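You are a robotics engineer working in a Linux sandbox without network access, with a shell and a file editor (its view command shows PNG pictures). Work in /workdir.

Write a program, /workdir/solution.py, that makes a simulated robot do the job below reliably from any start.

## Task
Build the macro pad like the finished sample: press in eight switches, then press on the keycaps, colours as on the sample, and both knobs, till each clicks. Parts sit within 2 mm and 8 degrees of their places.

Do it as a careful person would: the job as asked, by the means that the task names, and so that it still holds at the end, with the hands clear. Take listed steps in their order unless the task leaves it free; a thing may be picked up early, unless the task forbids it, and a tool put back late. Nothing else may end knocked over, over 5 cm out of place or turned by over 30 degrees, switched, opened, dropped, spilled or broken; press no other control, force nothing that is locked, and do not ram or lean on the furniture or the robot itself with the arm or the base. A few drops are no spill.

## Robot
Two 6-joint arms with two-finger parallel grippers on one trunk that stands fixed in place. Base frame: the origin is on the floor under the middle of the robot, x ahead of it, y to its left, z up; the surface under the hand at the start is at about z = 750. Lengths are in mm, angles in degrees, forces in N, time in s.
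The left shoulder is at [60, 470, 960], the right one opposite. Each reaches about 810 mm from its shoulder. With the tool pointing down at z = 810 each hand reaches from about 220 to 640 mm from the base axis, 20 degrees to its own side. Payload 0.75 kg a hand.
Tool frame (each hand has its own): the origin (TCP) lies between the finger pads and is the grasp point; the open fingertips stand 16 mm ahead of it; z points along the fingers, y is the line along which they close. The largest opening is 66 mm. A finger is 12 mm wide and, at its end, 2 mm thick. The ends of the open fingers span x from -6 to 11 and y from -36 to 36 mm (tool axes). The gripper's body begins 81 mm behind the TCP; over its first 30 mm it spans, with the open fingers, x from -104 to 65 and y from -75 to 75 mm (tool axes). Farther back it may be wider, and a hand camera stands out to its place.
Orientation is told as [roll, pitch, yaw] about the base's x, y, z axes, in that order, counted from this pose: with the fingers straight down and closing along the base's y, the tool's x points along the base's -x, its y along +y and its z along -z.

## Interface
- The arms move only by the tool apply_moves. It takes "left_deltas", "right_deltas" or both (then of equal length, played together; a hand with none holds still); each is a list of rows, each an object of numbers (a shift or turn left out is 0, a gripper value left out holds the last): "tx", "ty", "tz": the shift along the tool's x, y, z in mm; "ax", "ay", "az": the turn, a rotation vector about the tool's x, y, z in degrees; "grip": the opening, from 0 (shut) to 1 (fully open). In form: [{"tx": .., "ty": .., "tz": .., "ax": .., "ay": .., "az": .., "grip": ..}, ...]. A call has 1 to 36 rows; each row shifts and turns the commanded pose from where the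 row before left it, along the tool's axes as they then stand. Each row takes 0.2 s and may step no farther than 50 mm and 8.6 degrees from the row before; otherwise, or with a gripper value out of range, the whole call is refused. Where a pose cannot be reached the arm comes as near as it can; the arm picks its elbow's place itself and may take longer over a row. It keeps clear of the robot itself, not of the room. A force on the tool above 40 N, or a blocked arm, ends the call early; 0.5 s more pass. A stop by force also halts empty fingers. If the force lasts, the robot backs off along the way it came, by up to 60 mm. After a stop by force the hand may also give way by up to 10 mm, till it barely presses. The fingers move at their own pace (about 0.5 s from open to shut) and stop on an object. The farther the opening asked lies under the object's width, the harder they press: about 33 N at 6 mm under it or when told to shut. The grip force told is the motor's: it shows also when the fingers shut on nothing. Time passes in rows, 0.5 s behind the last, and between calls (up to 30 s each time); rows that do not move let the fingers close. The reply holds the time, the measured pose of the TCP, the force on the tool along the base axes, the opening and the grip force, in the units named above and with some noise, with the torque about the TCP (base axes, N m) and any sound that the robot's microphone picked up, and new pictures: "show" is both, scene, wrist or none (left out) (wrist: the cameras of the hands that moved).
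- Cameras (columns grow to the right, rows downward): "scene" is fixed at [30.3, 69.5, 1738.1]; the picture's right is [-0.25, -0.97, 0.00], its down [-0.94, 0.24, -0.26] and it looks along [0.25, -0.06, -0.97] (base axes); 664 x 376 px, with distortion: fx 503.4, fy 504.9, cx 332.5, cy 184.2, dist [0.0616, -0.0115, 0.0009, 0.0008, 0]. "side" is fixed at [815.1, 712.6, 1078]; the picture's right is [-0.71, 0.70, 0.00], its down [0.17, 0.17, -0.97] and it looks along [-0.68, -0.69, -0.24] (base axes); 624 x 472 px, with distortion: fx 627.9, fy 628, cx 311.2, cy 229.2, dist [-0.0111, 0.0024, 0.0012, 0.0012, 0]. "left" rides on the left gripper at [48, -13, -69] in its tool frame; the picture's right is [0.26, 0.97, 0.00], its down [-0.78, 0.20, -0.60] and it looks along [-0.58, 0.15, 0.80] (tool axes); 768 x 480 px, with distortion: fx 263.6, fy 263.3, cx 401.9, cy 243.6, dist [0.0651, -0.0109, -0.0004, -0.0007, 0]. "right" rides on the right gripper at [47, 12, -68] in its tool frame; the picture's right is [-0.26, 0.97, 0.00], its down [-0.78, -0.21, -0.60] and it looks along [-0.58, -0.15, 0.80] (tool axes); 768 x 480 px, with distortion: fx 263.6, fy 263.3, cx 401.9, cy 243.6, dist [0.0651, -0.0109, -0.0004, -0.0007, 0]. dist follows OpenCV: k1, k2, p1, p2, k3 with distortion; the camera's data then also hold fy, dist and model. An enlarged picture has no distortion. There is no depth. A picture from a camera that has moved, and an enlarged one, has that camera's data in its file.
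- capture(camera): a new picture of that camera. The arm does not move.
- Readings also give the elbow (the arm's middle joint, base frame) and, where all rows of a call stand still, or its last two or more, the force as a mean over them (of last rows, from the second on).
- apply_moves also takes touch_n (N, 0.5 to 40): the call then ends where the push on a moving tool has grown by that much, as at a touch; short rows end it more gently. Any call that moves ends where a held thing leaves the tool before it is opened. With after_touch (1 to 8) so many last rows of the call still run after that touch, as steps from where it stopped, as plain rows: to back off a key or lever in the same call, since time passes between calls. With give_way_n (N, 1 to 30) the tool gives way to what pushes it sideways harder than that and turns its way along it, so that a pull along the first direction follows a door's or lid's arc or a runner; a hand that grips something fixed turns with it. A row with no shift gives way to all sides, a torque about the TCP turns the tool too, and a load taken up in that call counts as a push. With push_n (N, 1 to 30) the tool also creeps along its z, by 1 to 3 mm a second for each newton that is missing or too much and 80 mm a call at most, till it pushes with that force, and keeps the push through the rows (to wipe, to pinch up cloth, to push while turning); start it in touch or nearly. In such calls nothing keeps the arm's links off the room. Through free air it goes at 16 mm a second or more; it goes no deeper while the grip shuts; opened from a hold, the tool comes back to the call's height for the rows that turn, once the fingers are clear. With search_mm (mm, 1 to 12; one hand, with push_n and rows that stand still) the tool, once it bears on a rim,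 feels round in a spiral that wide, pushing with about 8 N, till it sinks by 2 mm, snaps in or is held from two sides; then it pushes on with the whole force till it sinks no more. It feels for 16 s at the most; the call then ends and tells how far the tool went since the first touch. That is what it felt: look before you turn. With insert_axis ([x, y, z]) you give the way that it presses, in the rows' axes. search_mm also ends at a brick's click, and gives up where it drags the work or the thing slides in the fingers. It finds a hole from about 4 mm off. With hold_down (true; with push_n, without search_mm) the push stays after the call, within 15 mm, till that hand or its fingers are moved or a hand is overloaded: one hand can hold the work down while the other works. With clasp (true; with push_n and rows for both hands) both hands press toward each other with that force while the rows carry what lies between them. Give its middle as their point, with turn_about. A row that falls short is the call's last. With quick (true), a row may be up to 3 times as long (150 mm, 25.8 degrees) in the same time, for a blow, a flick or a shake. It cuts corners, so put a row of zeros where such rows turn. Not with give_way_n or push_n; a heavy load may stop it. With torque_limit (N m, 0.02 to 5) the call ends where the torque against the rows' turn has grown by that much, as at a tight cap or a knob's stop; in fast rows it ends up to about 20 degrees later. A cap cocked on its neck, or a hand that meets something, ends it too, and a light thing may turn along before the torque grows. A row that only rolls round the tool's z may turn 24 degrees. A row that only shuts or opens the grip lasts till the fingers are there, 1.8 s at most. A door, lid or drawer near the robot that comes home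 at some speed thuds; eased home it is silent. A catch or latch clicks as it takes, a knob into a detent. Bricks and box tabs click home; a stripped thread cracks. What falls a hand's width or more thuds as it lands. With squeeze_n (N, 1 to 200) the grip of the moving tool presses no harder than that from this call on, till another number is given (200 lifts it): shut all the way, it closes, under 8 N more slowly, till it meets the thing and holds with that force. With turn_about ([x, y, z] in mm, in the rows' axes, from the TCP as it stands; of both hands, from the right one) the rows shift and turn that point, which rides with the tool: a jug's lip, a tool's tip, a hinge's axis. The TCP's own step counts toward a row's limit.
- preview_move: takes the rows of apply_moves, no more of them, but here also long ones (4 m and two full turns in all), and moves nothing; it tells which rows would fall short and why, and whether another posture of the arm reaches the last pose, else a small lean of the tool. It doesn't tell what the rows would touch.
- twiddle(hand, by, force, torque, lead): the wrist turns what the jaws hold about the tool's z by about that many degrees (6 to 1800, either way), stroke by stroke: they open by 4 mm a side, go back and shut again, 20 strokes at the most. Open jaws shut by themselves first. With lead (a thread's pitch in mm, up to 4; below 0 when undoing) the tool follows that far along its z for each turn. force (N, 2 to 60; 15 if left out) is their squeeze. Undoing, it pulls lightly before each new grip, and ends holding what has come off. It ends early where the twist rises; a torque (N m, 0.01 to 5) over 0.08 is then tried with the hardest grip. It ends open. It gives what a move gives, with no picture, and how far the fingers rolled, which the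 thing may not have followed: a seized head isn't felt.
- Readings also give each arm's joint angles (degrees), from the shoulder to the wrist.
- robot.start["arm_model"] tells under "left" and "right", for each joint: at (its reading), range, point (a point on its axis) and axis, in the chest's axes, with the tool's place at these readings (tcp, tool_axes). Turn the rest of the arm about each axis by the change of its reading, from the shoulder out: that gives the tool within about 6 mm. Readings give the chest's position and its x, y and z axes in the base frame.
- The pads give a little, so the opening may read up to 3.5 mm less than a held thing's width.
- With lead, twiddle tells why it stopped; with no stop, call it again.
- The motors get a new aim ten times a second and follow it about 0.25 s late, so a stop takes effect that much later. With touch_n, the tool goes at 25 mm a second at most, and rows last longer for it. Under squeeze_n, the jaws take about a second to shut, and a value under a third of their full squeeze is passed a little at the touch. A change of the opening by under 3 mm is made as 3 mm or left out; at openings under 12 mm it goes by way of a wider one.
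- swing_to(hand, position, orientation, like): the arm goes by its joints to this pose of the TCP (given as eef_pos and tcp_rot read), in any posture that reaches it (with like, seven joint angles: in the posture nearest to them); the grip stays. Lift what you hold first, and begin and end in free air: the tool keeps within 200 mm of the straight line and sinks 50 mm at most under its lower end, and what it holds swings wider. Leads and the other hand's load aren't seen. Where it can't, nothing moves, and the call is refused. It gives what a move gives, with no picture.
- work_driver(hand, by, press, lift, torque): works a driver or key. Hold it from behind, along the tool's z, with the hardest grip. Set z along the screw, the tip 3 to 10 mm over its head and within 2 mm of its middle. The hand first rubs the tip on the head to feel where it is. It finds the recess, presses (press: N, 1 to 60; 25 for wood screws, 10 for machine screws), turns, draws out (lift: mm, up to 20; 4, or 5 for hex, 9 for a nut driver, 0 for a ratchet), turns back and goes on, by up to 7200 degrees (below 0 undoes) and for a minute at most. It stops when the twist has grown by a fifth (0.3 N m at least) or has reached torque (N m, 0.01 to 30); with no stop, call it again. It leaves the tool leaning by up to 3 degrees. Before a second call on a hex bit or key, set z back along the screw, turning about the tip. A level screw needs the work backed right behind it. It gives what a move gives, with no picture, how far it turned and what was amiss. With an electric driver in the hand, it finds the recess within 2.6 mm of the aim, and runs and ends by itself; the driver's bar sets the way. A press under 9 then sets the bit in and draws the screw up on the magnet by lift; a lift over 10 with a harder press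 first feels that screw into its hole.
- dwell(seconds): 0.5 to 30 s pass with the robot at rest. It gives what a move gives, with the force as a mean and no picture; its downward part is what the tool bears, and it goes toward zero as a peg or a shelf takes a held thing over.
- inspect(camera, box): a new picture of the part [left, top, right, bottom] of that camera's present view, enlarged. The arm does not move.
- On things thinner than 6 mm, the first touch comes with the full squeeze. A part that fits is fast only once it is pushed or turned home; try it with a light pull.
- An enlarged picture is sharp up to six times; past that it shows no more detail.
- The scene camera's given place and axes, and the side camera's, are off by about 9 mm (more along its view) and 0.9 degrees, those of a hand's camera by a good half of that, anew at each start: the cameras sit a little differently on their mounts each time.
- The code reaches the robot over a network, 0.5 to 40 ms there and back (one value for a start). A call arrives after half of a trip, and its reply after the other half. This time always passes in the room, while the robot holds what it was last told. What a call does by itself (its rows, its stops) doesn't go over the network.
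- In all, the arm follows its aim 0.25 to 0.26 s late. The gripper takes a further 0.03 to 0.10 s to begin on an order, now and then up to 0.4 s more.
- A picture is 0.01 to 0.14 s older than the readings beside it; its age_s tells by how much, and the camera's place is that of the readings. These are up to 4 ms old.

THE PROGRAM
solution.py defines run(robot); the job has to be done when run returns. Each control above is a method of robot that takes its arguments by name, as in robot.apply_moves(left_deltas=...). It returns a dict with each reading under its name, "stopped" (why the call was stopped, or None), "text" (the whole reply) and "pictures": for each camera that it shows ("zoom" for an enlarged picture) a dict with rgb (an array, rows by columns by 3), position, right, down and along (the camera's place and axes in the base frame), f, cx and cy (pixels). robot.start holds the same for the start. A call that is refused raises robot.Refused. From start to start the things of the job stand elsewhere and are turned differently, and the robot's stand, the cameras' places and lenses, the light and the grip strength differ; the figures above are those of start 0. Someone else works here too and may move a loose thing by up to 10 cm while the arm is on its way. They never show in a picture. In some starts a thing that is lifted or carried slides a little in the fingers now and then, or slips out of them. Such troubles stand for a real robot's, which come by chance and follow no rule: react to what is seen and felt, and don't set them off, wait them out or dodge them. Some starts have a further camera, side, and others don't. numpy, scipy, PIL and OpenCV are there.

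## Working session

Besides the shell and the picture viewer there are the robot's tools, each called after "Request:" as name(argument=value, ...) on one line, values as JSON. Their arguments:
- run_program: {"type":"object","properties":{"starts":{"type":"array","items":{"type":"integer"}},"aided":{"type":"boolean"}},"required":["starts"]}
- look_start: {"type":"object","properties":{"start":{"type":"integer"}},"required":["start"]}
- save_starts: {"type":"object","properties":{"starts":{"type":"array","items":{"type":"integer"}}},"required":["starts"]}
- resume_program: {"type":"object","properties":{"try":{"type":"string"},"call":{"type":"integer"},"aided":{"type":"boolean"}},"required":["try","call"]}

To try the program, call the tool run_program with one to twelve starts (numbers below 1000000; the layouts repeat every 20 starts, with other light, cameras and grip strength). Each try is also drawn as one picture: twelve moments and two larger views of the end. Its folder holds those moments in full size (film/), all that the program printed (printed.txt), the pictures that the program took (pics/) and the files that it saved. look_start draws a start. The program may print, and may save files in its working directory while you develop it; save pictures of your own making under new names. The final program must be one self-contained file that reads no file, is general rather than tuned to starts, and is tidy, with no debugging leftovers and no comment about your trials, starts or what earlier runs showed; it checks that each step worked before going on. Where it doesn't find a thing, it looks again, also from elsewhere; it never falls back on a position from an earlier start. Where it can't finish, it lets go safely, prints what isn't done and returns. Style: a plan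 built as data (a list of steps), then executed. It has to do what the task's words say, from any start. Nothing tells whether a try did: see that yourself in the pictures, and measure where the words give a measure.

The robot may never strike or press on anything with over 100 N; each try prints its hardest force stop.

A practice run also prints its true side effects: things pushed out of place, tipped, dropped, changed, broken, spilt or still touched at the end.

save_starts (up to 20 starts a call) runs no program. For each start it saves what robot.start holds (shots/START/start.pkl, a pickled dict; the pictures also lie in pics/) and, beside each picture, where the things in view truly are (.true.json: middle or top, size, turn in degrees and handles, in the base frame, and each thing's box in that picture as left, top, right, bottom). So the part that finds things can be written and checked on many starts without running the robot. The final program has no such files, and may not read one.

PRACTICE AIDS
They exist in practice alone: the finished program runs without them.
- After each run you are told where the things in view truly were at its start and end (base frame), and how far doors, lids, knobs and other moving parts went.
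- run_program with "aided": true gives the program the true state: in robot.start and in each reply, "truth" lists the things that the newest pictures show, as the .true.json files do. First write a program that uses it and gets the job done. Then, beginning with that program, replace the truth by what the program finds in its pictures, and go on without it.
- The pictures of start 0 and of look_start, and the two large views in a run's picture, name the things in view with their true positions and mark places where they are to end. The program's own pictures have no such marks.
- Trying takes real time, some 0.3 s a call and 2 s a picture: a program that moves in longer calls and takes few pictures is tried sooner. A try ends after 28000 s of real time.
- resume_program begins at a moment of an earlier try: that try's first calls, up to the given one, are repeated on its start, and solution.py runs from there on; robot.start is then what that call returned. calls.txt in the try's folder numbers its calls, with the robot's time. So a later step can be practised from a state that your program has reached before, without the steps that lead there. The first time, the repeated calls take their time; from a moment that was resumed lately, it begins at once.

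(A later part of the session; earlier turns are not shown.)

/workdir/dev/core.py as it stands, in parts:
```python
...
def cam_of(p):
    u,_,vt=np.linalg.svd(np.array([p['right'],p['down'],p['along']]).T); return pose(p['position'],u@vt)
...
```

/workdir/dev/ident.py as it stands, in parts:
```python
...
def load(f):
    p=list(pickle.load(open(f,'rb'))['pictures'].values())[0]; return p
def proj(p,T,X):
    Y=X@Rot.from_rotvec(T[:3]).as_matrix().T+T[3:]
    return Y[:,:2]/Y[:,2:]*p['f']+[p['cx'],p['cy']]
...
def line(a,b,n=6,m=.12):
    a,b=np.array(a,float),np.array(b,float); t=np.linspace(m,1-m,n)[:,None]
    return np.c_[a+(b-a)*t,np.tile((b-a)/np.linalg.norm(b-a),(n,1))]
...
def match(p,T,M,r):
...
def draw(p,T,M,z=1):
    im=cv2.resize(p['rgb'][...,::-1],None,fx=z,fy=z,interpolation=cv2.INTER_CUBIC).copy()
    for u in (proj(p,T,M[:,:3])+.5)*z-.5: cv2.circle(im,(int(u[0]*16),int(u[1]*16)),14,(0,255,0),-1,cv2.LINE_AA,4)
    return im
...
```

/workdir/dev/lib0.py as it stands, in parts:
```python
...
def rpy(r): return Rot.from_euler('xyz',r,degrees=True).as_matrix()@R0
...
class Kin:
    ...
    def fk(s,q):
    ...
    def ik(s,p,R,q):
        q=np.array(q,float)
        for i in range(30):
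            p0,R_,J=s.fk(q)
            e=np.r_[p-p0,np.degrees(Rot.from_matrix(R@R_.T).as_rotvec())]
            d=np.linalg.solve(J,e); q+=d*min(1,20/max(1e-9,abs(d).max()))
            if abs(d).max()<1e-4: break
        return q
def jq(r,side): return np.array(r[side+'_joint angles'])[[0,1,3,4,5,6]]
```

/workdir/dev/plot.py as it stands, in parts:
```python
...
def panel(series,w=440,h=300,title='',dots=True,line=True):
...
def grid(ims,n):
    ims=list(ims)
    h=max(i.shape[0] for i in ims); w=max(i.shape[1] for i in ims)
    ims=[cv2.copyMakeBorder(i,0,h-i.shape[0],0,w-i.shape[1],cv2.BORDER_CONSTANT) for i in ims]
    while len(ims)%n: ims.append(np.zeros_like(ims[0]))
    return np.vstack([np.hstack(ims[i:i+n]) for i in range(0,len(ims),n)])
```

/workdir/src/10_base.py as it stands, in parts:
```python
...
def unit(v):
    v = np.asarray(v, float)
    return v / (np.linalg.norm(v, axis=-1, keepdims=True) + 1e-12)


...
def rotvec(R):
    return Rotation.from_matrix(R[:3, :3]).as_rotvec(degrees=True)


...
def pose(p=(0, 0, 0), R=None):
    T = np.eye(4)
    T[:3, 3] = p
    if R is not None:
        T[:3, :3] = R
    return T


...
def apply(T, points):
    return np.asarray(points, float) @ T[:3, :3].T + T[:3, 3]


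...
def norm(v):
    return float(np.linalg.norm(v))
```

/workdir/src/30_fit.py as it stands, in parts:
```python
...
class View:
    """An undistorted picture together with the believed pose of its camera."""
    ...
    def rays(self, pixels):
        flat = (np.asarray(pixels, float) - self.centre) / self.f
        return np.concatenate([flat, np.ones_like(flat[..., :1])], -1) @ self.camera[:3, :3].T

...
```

```bash
cd /workdir/dev && grep -v "right_\|chest\|_torque\|elbow\|opening\|gripper_force" ../runs/007_start0/log.txt | tail -n +4 | cut -c1-900; cat > a2.py <<'E'
from core import *
log=pickle.load(open('../runs/007_start0/log.pkl','rb')); ims=[]
for tag in ('r0','r2','r4','r1','r3','p0','p2','p4'):
    D=[l for l in log if l[0]==tag]; j=int(tag[1]); col=D[0][6][:3,j]; u=unit(col)
    c=np.array([l[1][j] for l in D]); P=np.array([l[4] for l in D]); P-=P[0]; n=np.arange(len(D))
    ims.append(panel([(n,(c-c[0])*norm(col)),(n,P@u),(n,np.linalg.norm(P-np.outer(P@u,u),axis=1))],title=tag+' mm; %.1f mm/deg'%norm(col),w=400,h=300))
cv2.imwrite('o.png',grid(ims,4))
E
python3 a2.py
```

```text
t: 256.4
left_eef_pos: [396.0, 150.5, 859.2]
left_tcp_rot: [1.9, 1.9, 0.0]
left_ft_force: [8.7, -7.7, -2.2]
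left_joint angles: [43.6, 30.3, 0.0, 85.4, -0.1, 67.0, 43.6]
t: 257.1
left_eef_pos: [395.7, 151.8, 862.9]
left_tcp_rot: [1.9, 1.8, 0.0]
left_ft_force: [4.4, -4.7, -4.3]
left_joint angles: [43.5, 29.7, 0.0, 85.6, -0.1, 67.3, 43.5]
t: 257.8
left_eef_pos: [395.7, 151.9, 863.1]
left_tcp_rot: [1.9, 1.8, 0.0]
left_ft_force: [3.2, -4.7, -3.8]
left_joint angles: [43.5, 29.7, 0.0, 85.6, -0.1, 67.4, 43.5]
left hand would fall short: row 1 (row 1: the arm is stretched; short by 241.0 mm and 0.0 degrees; no clear posture reaches the last pose from here)
every row is in reach
{'stopped': None, 'text': "left hand would fall short: row 5, 6, 7 (row 5: the arm would meet the robot's body; short by 6.0 mm and 0.0 degrees; no clear posture reaches the last pose from here)", 'left hand would fall short': "row 5, 6, 7 (row 5: the arm would meet the robot's body; short by 6.0 mm and 0.0 degrees; no clear posture reaches the last pose from here)", 'pictures': {}}
```

View /workdir/dev/o.png

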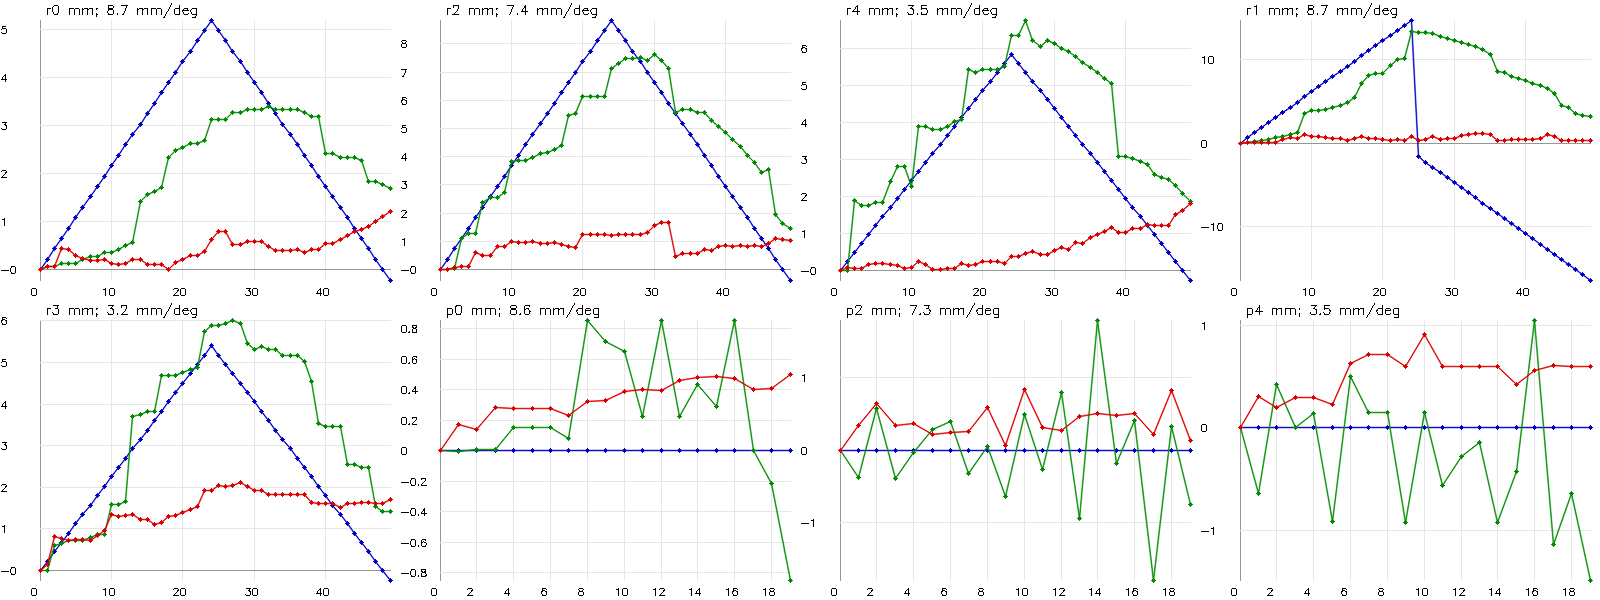

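```bash
cd /workdir/dev && cat > k3.py <<'E'
from core import *
from lib0 import Kin,jq,rpy
C=pickle.load(open('calib.pkl','rb')); S=[[] for j in range(6)]; E=[[] for j in range(6)]
for (s,side),D in C.items():
    st=pickle.load(open(f'../shots/{s}/start.pkl','rb')); K=Kin(st,side); X=[];Y=[];G=[]
    for d in D:
        r=d[0]; q=K.ik(np.array(r[side+'_eef_pos']),rpy(r[side+'_tcp_rot']),jq(r,side)); qc=K.ik(d[3],d[4],q); J=K.fk(q)[2]
        tau=J[:3].T@r[side+'_ft_force']*180/np.pi/1000+J[3:].T@r[side+'_torque']
        X.append(qc-q);Y.append(tau);G.append(abs(J[2,1])*180/np.pi)
    X,Y=np.array(X),np.array(Y)
    print(s,side,[tuple(np.polyfit(X[:,j],Y[:,j],1).round(2).tolist()) for j in range(6)])
    for j in range(6): S[j].append((X[:,j],Y[:,j])); E[j].append((np.array(G),-X[:,j]))
cv2.imwrite('o.png',grid([panel(S[j],line=False,title=f'J{j+1} torque vs cmd-q',w=260,h=240) for j in range(6)]+[panel(E[j],line=False,title=f'J{j+1} q-cmd vs reach',w=260,h=240) for j in range(6)],6))
E
python3 k3.py
```

```text
0 left [(-1.27, 0.03), (0.24, 0.74), (-4.06, 1.04), (-0.4, -0.06), (3.52, 1.07), (-0.04, 0.0)]
0 right [(-0.95, 0.03), (0.54, 0.29), (-3.1, 0.01), (0.31, -0.03), (-2.06, 0.07), (-0.0, 0.0)]
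7 left [(-0.73, 0.13), (0.57, 0.38), (-4.57, -1.34), (-0.13, -0.04), (1.72, -0.1), (-0.06, -0.0)]
7 right [(-1.71, -0.09), (-0.09, 0.36), (-5.34, 0.12), (-0.26, 0.18), (-2.67, -0.05), (-0.02, 0.0)]
10 left [(-0.46, -0.1), (0.73, 0.38), (-4.15, -1.14), (0.66, 0.12), (0.3, -0.12), (-0.05, 0.0)]
10 right [(-2.06, -0.24), (0.59, 1.06), (-4.67, 1.38), (-0.01, 0.0), (2.25, 1.15), (-0.04, -0.01)]
```

View /workdir/dev/o.png

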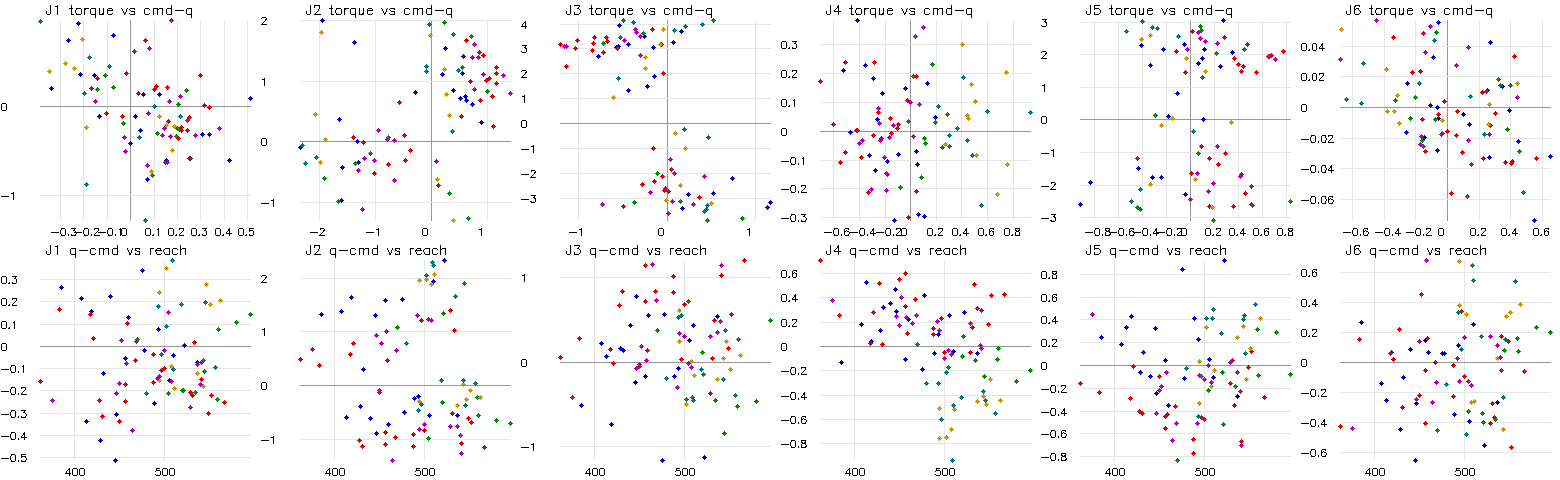

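```bash
cd /workdir/dev && cat > g6.py <<'E'
from core import *
import ident as I
from lib0 import Kin,jq,rpy
from scipy.optimize import least_squares
obs=[]; 
for s in (0,7,10):
    D=pickle.load(open(f'../runs/006_start{s}/data.pkl','rb'))
    st=pickle.load(open(f'../shots/{s}/start.pkl','rb'))
    for side in('left','right'):
        tool=lambda r:pose(r[side+'_eef_pos'],rpy(r[side+'_tcp_rot']))
        M=inv(tool(st))@cam_of(st['pictures'][side]); print(side,M[:3,3],rotvec(M))
        obs.append((s,side,M,[(d[2][side+'_opening'],d[3]) for d in D if d[0]=='fing' and d[1]==side]))
pickle.dump(obs,open('fing.pkl','wb'))
ims=[]
for s,side,M,L in obs:
    for op,p in L[::2]: ims.append(cv2.resize(p['rgb'][100:,:,::-1],None,fx=.5,fy=.5,interpolation=cv2.INTER_AREA))
cv2.imwrite('o.png',grid(ims,4))
E
python3 g6.py
```

```text
left [ 47.36 -12.9  -69.37] [-31.23 -23.95  72.43]
right [ 46.77  12.16 -67.55] [-25.79 -33.34 100.76]
left [ 47.36 -12.71 -69.66] [-31.19 -23.97  72.31]
right [ 47.68  12.64 -68.83] [-25.69 -33.37 100.71]
left [ 47.56 -13.1  -69.28] [-31.16 -23.91  72.43]
right [ 48.06  12.92 -69.23] [-25.72 -33.3  100.85]
```

View /workdir/dev/o.png

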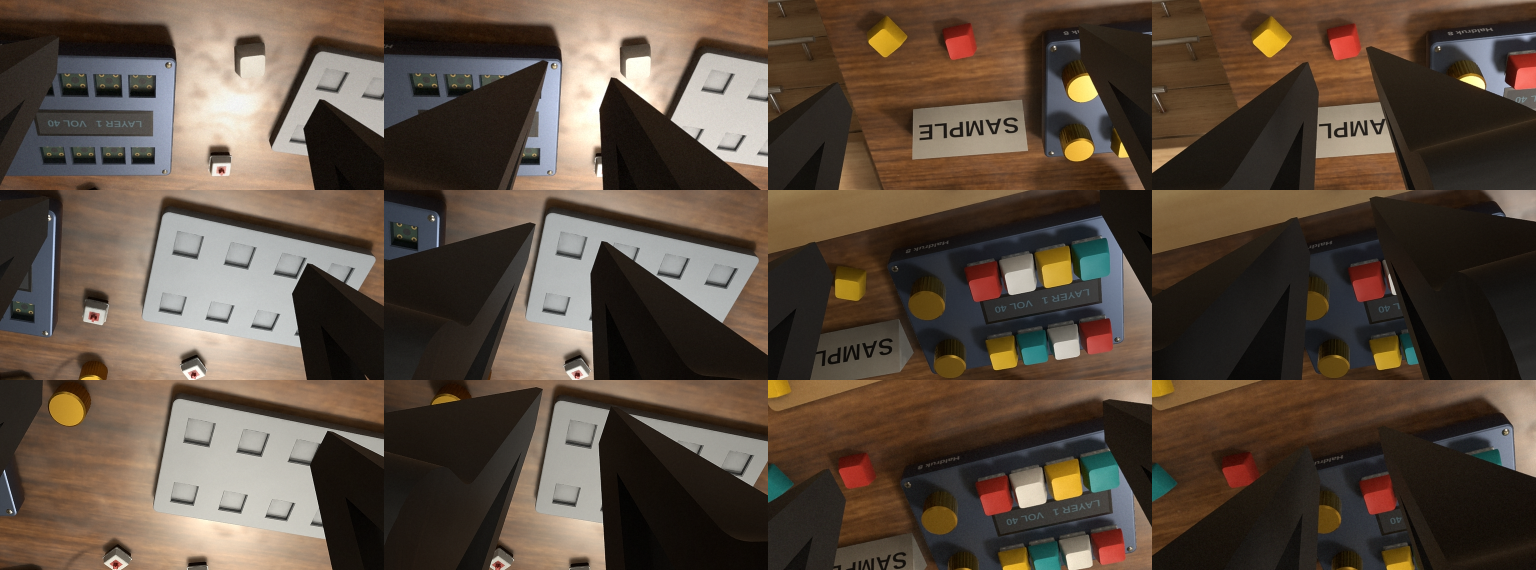

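```bash
cd /workdir/dev && cat > g7.py <<'E'
from core import *
import ident as I
from scipy.optimize import least_squares
obs=pickle.load(open('fing.pkl','rb'))
mnt=[[0.76,-4.82,-4.63,.13,.14,.06],[-0.23,-0.06,-13.9,-.04,.17,.04],[3.3,1.3,-5.6,0,.2,.1],[.2,5.2,3.3,-.08,-.09,-.07],[1.4,4.4,3.6,-.3,.2,.2],[-1.8,-3.1,.3,.13,-.08,-.02]]
mnt=np.array(mnt); 
def verts(x,op,s,L=14):
    xn,xf,t,kn,ko,kf,ky,ki,dy,xo=x; y=op/2+dy
    tip=np.array([[xn,y,16],[xo,y+t,16],[xf,y+t,16],[xf,y,16]])
    return np.vstack([tip,tip+L*np.array([[kn,ki,-1],[ko,ky,-1],[-kf,ky,-1],[-kf,ki,-1]])])*[1,s,1]
x=np.array([8,-1.5,1.1,.15,.11,.5,.54,.05,0,8.]); X=np.r_[x,x,mnt.ravel()]
def cam(X,i): return obs[i][2]@pose(X[20+6*i:][:3],rot(X[23+6*i:][:3]))
def rows(X,X0,i,op):
    out=[]
    for k,s in enumerate((-1,1)):
        V0=verts(X0[10*k:][:10],op,s); V=verts(X[10*k:][:10],op,s); Y=apply(inv(cam(X0,i)),V0)
        idx=cv2.convexHull((Y[:,:2]/Y[:,2:]*1000).astype(np.float32),returnPoints=False).ravel()
        for a,b in zip(idx,np.roll(idx,-1)):
            if a<4 or b<4: n=int(min(10,2+norm(V0[a]-V0[b]))); out.append(I.line(V[a],V[b],n,.4/n+.05))
    return np.vstack(out)
TT=lambda X,i:np.r_[np.radians(rotvec(inv(cam(X,i)))),inv(cam(X,i))[:3,3]]
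for r in (20,14,10,8,6,4,3,3,2):
    X0=X.copy(); ms={(i,j):I.match(p,TT(X,i),rows(X,X,i,op),r) for i in range(6) for j,(op,p) in enumerate(obs[i][3])}
    def res(X):
        o=[((X[20:].reshape(6,6)-mnt)/[1,1,1,.1,.1,.1]).ravel()*.3]
        for (i,j),(u,n,ok) in ms.items():
            op,p=obs[i][3][j]; o.append(((I.proj(p,TT(X,i),rows(X,X0,i,op)[:,:3])-u)*n).sum(1)[ok])
        return np.concatenate(o)
    s=least_squares(res,X,loss='cauchy',f_scale=r/4,x_scale='jac',max_nfev=8); X=s.x
print(np.median(abs(s.fun))); np.set_printoptions(precision=3); print(X[:20].reshape(2,10)); print(X[20:].reshape(6,6)-mnt)
ims=[]
for i in range(6):
    for op,p in obs[i][3][::2]: ims.append(cv2.resize(I.draw(p,TT(X,i),rows(X,X,i,op))[100:],None,fx=.5,fy=.5,interpolation=cv2.INTER_AREA))
cv2.imwrite('o.png',grid(ims,4))
E
time python3 g7.py
```

```text
0.5038382175480356
[[-438558.072      -1.248     -13.483       0.407       5.172       0.384       0.442      -0.237       4.977       7.773]
 [     -0.205      29.487     259.897       0.742       6.756     -12.223     -31.284      -7.475      -5.508     -86.75 ]]
[[-0.43  -0.21   0.999  0.072  0.044 -0.317]
 [-0.324  1.495 -4.533  0.34   0.112 -0.626]
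 [ 0.069  0.199  0.519  0.06  -0.3   -0.297]
 [ 0.438 -0.552  1.548 -0.232  0.092 -0.328]
 [ 0.346  2.206 -5.151  0.193  0.251 -0.185]
 [ 0.027  9.182 -4.565  4.724 -0.106 -1.443]]
real	0m14.122s
user	0m16.654s
sys	0m0.236s
```

```bash
cd /workdir/dev && python3 - <<'E'
from core import *
C=pickle.load(open('calib.pkl','rb'))
D=C[(0,'left')]; C[(0,'left')]=[d for d in D if abs((d[1]@inv(d[2]))[1,3]-113+23.6)>.1 or abs((d[1]@inv(d[2]))[0,3]-411+5.3)>.1]
print(len(D),len(C[(0,'left')])); pickle.dump(C,open('calib.pkl','wb'))
E
python3 k2.py | head -4 | cut -c1-200; python3 - <<'E'
from core import *
import ident as I
obs=pickle.load(open('fing.pkl','rb'))
ims=[]
for i in (0,2,3,4):
    for op,p in obs[i][3][2:]: 
        im=(255*np.clip(p['rgb'][150:400,250:550,::-1]/140.,0,1)**.7).astype(np.uint8); ims.append(cv2.resize(im,None,fx=1.3,fy=1.3,interpolation=cv2.INTER_CUBIC))
cv2.imwrite('o.png',grid(ims,4))
E
```

```text
19 18
0 left 18 off rms [0.26 0.47 0.42 0.4  0.5  0.02] off [ 1.29  0.15  0.   -3.45  1.5   1.02] mnt [ 0.72 -4.9  -4.67  0.12  0.15  0.06] flex   
0 left 18 off+flex rms [0.29 0.55 0.4  0.4  0.49 0.02] off [ 1.19  0.67 -0.5  -3.45  1.55  0.99] mnt [ 0.72 -4.75 -4.92  0.1   0.14  0.06] flex [ 0.41 -0.51  0.23]  
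0 left 18 off+flex+lash rms [0.25 0.54 0.41 0.4  0.49 0.03] off [ 1.16  0.8  -0.62 -3.46  1.54  1.01] mnt [ 0.7  -4.61 -5.15  0.11  0.15  0.06] flex [ 0.47 -0.58  0.2 ] [-0.02 -0.01 -0.01 -0.05  0.   
0 left 18 +base rms [0.16 0.34 0.39 0.4  0.48 0.03] off [ 1.31  0.15  0.18 -3.34  1.35  1.03] mnt [ 0.86 -5.3  -4.11  0.16  0.13  0.04] flex [-0.05 -0.35  0.26]  [ 7.28 -0.99  0.97 -0.06 -0.28 -0.14]
```

View /workdir/dev/o.png

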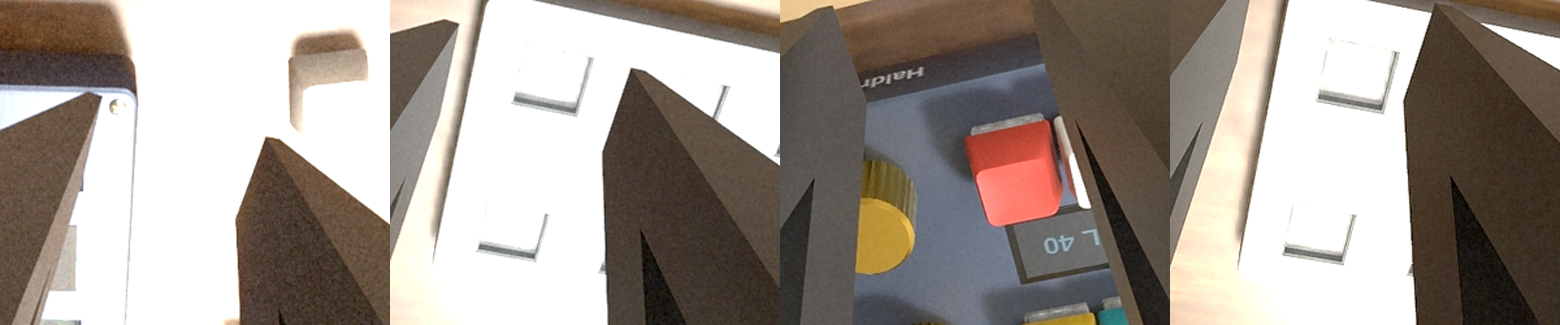

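```bash
cd /workdir/dev && python3 - <<'E'
from core import *
obs=pickle.load(open('fing.pkl','rb'))
mnt=np.array([[0.76,-4.82,-4.63,.13,.14,.06],[-0.23,-0.06,-13.9,-.04,.17,.04],[3.3,1.3,-5.6,0,.2,.1],[.2,5.2,3.3,-.08,-.09,-.07],[1.4,4.4,3.6,-.3,.2,.2],[-1.8,-3.1,.3,.13,-.08,-.02]])
L={0:[(-1,101,95),(1,266,137),(1,236,219)],2:[(-1,69,23),(1,242,68),(1,213,152)],3:[(-1,53,7),(-1,87,100)],4:[(1,266,4),(1,234,102)]}
for i,l in L.items():
    op,p=obs[i][3][2]; v=View(p,obs[i][2]@pose(mnt[i,:3],rot(mnt[i,3:])))
    for s,a,b in l:
        d=v.rays(np.array([a,b])/1.3+[250,150]); print(i,op,s,v.eye, 'on z=16',v.eye+d*(16-v.eye[2])/d[2])
E
```

```text
0 16.1 -1 [ 53.97 -13.86 -70.2 ] on z=16 [ 7.62 -8.19 16.  ]
0 16.1 1 [ 53.97 -13.86 -70.2 ] on z=16 [ 7.24  8.11 16.  ]
0 16.1 1 [ 53.97 -13.86 -70.2 ] on z=16 [-2.7   8.13 16.  ]
2 16.9 -1 [ 50.44 -10.11 -74.92] on z=16 [ 8.01 -8.57 16.  ]
2 16.9 1 [ 50.44 -10.11 -74.92] on z=16 [ 7.72  8.57 16.  ]
2 16.9 1 [ 50.44 -10.11 -74.92] on z=16 [-2.13  8.53 16.  ]
3 16.9 -1 [ 41.69  11.27 -69.29] on z=16 [ 8.2  -8.65 16.  ]
3 16.9 -1 [ 41.69  11.27 -69.29] on z=16 [-1.34 -8.55 16.  ]
4 15.9 1 [ 42.43 -10.29 -69.01] on z=16 [ 8.49  7.57 16.  ]
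4 15.9 1 [ 42.43 -10.29 -69.01] on z=16 [-1.49  7.67 16.  ]
```

```bash
cd /workdir/dev && sed -i 's/x=np.array(\[8,-1.5,1.1,.15,.11,.5,.54,.05,0,8.\])/x=np.array([7.8,-2,1.1,.15,.11,.45,.54,.08,0.05,7.8])/; s/for r in (20,14,10,8,6,4,3,3,2)/for r in (10,10,8,6,4,3,3,2)/; s/o=\[((X\[20:\]/o=[((X[:20].reshape(2,10)-x)\/[.5,.5,.3,.05,.05,.1,.1,.1,.2,.5]).ravel(),((X[20:]/; s/loss=.cauchy.,f_scale=r\/4,x_scale=.jac.,max_nfev=8/loss="soft_l1",f_scale=r\/4,max_nfev=10/' g7.py && python3 g7.py
```

```text
0.21502330825656923
[[ 7.839 -2.187  1.539  0.15   0.189  0.34   0.466  0.093 -0.078  7.915]
 [ 7.853 -2.095  1.533  0.15   0.192  0.335  0.461  0.089 -0.095  7.9  ]]
[[ 0.14  -0.412  0.459 -0.032  0.011 -0.386]
 [-0.196 -0.243 -0.502 -0.157  0.061  0.014]
 [ 0.195  0.179  0.581  0.14  -0.029 -0.35 ]
 [ 0.186  0.588  0.336  0.071  0.121  0.123]
 [ 0.548  0.975  0.116  0.123 -0.254  0.171]
 [ 0.208  1.147  0.634  0.026 -0.138  0.37 ]]
```

View /workdir/dev/o.png

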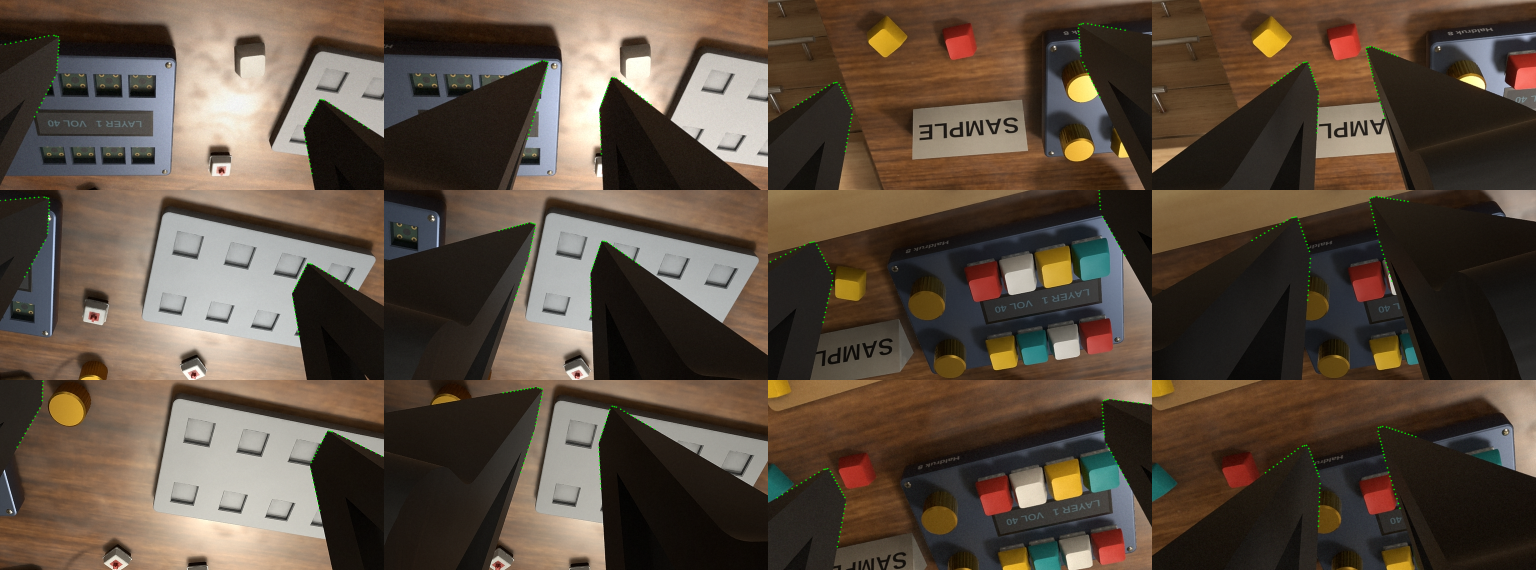

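```bash
cd /workdir; ls; ls src dev runs; cat src/10_base.py; cat src/20_shapes.py
```

```text
dev
pics
runs
shots
solution.py
src
start0
dev:
a1.py
a2.py
calib.pkl
core.py
fing.pkl
g1.py
g2.py
g3.py
g4.py
g5.py
g6.py
g7.py
ident.py
k1.py
k2.py
k3.py
lib0.py
m0.png
m12.png
m18.png
m6.png
mont.py
o.png
plot.py
summ.py

runs:
002_start0
003_start0
003_start1
003_start2
004_start0
005_start0
006_start0
006_start10
006_start7
007_start0

src:
10_base.py
20_shapes.py
30_fit.py
import itertools
from dataclasses import dataclass, field

import cv2
import numpy as np
from scipy.spatial import ConvexHull
from scipy.spatial.transform import Rotation

# ---------------------------------------------------------------- geometry

UP = np.array([0.0, 0.0, 1.0])
TOOL_DOWN = np.diag([-1.0, 1.0, -1.0])


def unit(v):
    v = np.asarray(v, float)
    return v / (np.linalg.norm(v, axis=-1, keepdims=True) + 1e-12)


def rot(degrees):
    """Rotation matrix of a rotation vector."""
    return cv2.Rodrigues(np.radians(np.asarray(degrees, float)))[0]


def rotvec(R):
    return Rotation.from_matrix(R[:3, :3]).as_rotvec(degrees=True)


def rot_between(a, b):
    """The smallest rotation that takes direction a to direction b."""
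    axis = np.cross(a, b)
    return rot(unit(axis) * np.degrees(np.arctan2(np.linalg.norm(axis), np.dot(a, b))))


def angle(a, b):
    return float(np.degrees(np.arccos(np.clip(unit(a) @ unit(b), -1, 1))))


def pose(p=(0, 0, 0), R=None):
    T = np.eye(4)
    T[:3, 3] = p
    if R is not None:
        T[:3, :3] = R
    return T


def flat_pose(p, yaw=0.0):
    return pose(p, rot([0, 0, yaw]))


def inv(T):
    return pose(-T[:3, :3].T @ T[:3, 3], T[:3, :3].T)


def apply(T, points):
    return np.asarray(points, float) @ T[:3, :3].T + T[:3, 3]


def shifted(T, d):
    return pose(T[:3, 3] + d, T[:3, :3])


def gap(A, B):
    """Shift (mm) and turn (degrees) that take pose A to pose B, in their common frame."""
    return np.r_[B[:3, 3] - A[:3, 3], rotvec(B[:3, :3] @ A[:3, :3].T)]


def moved(T, d):
    return pose(T[:3, 3] + d[:3], rot(d[3:]) @ T[:3, :3])


def yaw_of(T):
    return float(np.degrees(np.arctan2(T[1, 0], T[0, 0])))


def norm(v):
    return float(np.linalg.norm(v))


# ---------------------------------------------------------------- shapes of the things (mm)

PLATE_HEIGHT = 19.0
CASE_HALF = np.array([64.0, 46.0])
KEYS = [np.array([-45.0 + 19.05 * i, y]) for y in (-27.0, 27.0) for i in range(4)]
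SHAFTS = [np.array([45.0, y]) for y in (-24.0, 24.0)]
ANY, BRIGHT, DARK, RED, BLUE = range(5)  # how the inner side of an edge differs from the outer one


def ring(half, radius, z, centre=(0, 0), steps=5):
    """Corners of a rounded rectangle, anticlockwise."""
    t = np.radians(np.arange(4)[:, None] * 90 + np.linspace(0, 90, steps)).ravel()
    corner = np.repeat([[1, 1], [-1, 1], [-1, -1], [1, -1]], steps, 0) * (np.asarray(half) - radius)
    return np.c_[corner + radius * np.c_[np.cos(t), np.sin(t)] + centre, np.full(len(t), z)]


def circle(radius, z, centre=(0, 0), steps=32):
    t = np.arange(steps) * 2 * np.pi / steps
    return np.c_[radius * np.c_[np.cos(t), np.sin(t)] + centre, np.full(steps, z)]


def edges(loop, kind=ANY, step=1.0, margin=0.0):
    """Samples along a closed loop. Each row: point, tangent, kind of edge."""
    span = np.roll(loop, -1, 0) - loop
    length = np.linalg.norm(span, axis=1)
    keep = length > 2 * margin + 0.25
    loop, span, length = loop[keep], span[keep], length[keep]
    count = np.maximum(1, np.round((length - 2 * margin) / step)).astype(int)
    side = np.repeat(np.arange(len(loop)), count)
    share = (np.arange(len(side)) - (np.cumsum(count) - count)[side] + 0.5) / count[side]
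    tangent = unit(span)[side]
    along = margin + share * (length[side] - 2 * margin)
    return np.c_[loop[side] + tangent * along[:, None], tangent, np.full(len(side), kind)]


class Solid:
    """A convex body."""

    def __init__(self, *loops):
        self.corners = np.vstack(loops)
        self.planes = np.unique(ConvexHull(self.corners).equations.round(4), axis=0)

    def hides(self, points, eye, margin):
        """Which points have this body, grown by margin, between them and the eye."""
        depth = margin - self.planes[:, 3] - points @ self.planes[:, :3].T
        rate = (eye - points) @ self.planes[:, :3].T
        cut = depth / np.where(abs(rate) < 1e-9, 1e-9, rate)
        return np.where(rate < 0, cut, 0).max(1) < np.where(rate > 0, cut, 1).min(1)

    def outline(self, eye, step=1.0):
        """Edge samples along the silhouette, anticlockwise as seen from the eye."""
        axes = rot_between(UP, unit(eye - self.corners.mean(0)))
        rays = (self.corners - eye) @ axes
        flat = (1000 * rays[:, :2] / -rays[:, 2:]).astype(np.float32)
        return edges(self.corners[cv2.convexHull(flat, returnPoints=False).ravel()], ANY, step)


@dataclass(eq=False)
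class Shape:
    name: str
    solids: list  # the bodies that it is made of
    creases: np.ndarray  # edge samples that are fixed on it
    outlined: list = field(default_factory=list)  # the bodies whose silhouettes count as edges

    def __post_init__(self):
        self.corners = np.vstack([s.corners for s in self.solids])
        self.height = self.corners[:, 2].max()
        self.centre = (self.corners.min(0) + self.corners.max(0)) / 2

    def hides(self, points, eye, margin):
        return np.any([s.hides(points, eye, margin) for s in self.solids], axis=0)

    def samples(self, eye):
        rows = np.vstack([self.creases] + [s.outline(eye) for s in self.outlined])
        return rows[~self.hides(rows[:, :3], eye, -0.08)]


def make_switch():
    base = Solid(ring(6.9, 0.5, 0.0), ring(6.9, 0.5, 5.0))
    flange = Solid(ring(7.8, 0.8, 5.0), ring(7.8, 0.8, 6.0))
    top = Solid(ring(7.35, 0.8, 6.0), ring(6.5, 1.0, 11.15), ring(6.08, 0.8, 11.58))
    bars = [Solid(ring(h, 0.1, 11.6, steps=2), ring(h, 0.1, 15.17, steps=2)) for h in ((2.0, 0.66), (0.66, 2.0))]
    creases = np.vstack([
        edges(ring(3.32, 0, 11.6), RED, 0.5, 0.4),
        edges(ring(6.08, 0.8, 11.58), BRIGHT, 1.2, 0.3),
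        edges(ring(6.5, 1.0, 11.15), ANY, 1.2, 0.3),
        edges(ring(7.8, 0.8, 6.0), ANY, 1.0, 0.3),
        edges(ring(7.8, 0.8, 5.0), BRIGHT, 1.2, 0.3)])
    return Shape("switch", [base, flange, top] + bars, creases, bars)


def make_cap():
    body = Solid(ring(9.0, 1.08, 0.0), ring(8.82, 1.08, 2.47), ring(7.25, 1.95, 10.87))
    return Shape("cap", [body], edges(ring(7.25, 1.95, 10.87), ANY, 1.0), [body])


def make_knob():
    body = Solid(circle(9.5, 0.0), circle(10.0, 0.6), circle(10.0, 15.0), circle(9.04, 16.0))
    return Shape("knob", [body], np.vstack([edges(circle(9.04, 16.0, steps=48)), edges(circle(10.0, 15.0))]), [body])


def make_case():
    """Its origin is the middle of the plate's top; x points to the knobs' end."""
    body = Solid(ring(CASE_HALF, 4.0, -PLATE_HEIGHT), ring(CASE_HALF, 4.0, -0.8), ring(CASE_HALF - 0.8, 3.5, -0.01))
    shafts = [Solid(circle(3.0, 0.0, c, 12), circle(3.0, 11.6, c, 12), circle(2.4, 12.0, c, 12)) for c in SHAFTS]
    creases = [edges(ring((35.0, 10.0), 0, 0.0, (-16.42, 0)), ANY, 2.0, 1.0),
               edges(ring(CASE_HALF - 0.3, 4.0, -0.35), BLUE, 4.0, 1.0)]
    creases += [edges(ring(7.75, 0, 0.0, c), DARK, 2.2, 1.0) for c in KEYS]
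    creases += [edges(circle(5.5, 1.5, c, 16), ANY, 3.0) for c in SHAFTS]
    creases += [edges(circle(1.95, 0.05, (x, y), 8), ANY, 3.0) for x in (-59.55, 59.55) for y in (-41.5, 41.5)]
    return Shape("case", [body] + shafts, np.vstack(creases))


SWITCH, CAP, KNOB, CASE = make_switch(), make_cap(), make_knob(), make_case()


def finger(side, opening):
    """One finger, in the tool's frame."""
    tip = np.array([[4.75, 0, 16], [4.75, 1.1, 16], [-4.75, 1.1, 16], [-4.75, 0, 16]])
    slope = np.array([[0.2, 0.0, -1], [0.12, 0.54, -1], [-0.5, 0.54, -1], [-0.5, 0.0, -1]])
    body = Solid((np.vstack([tip, tip + 50 * slope]) + [0, opening / 2, 0]) * [1, side, 1])
    return Shape("finger", [body], np.zeros((0, 7)), [body])
```

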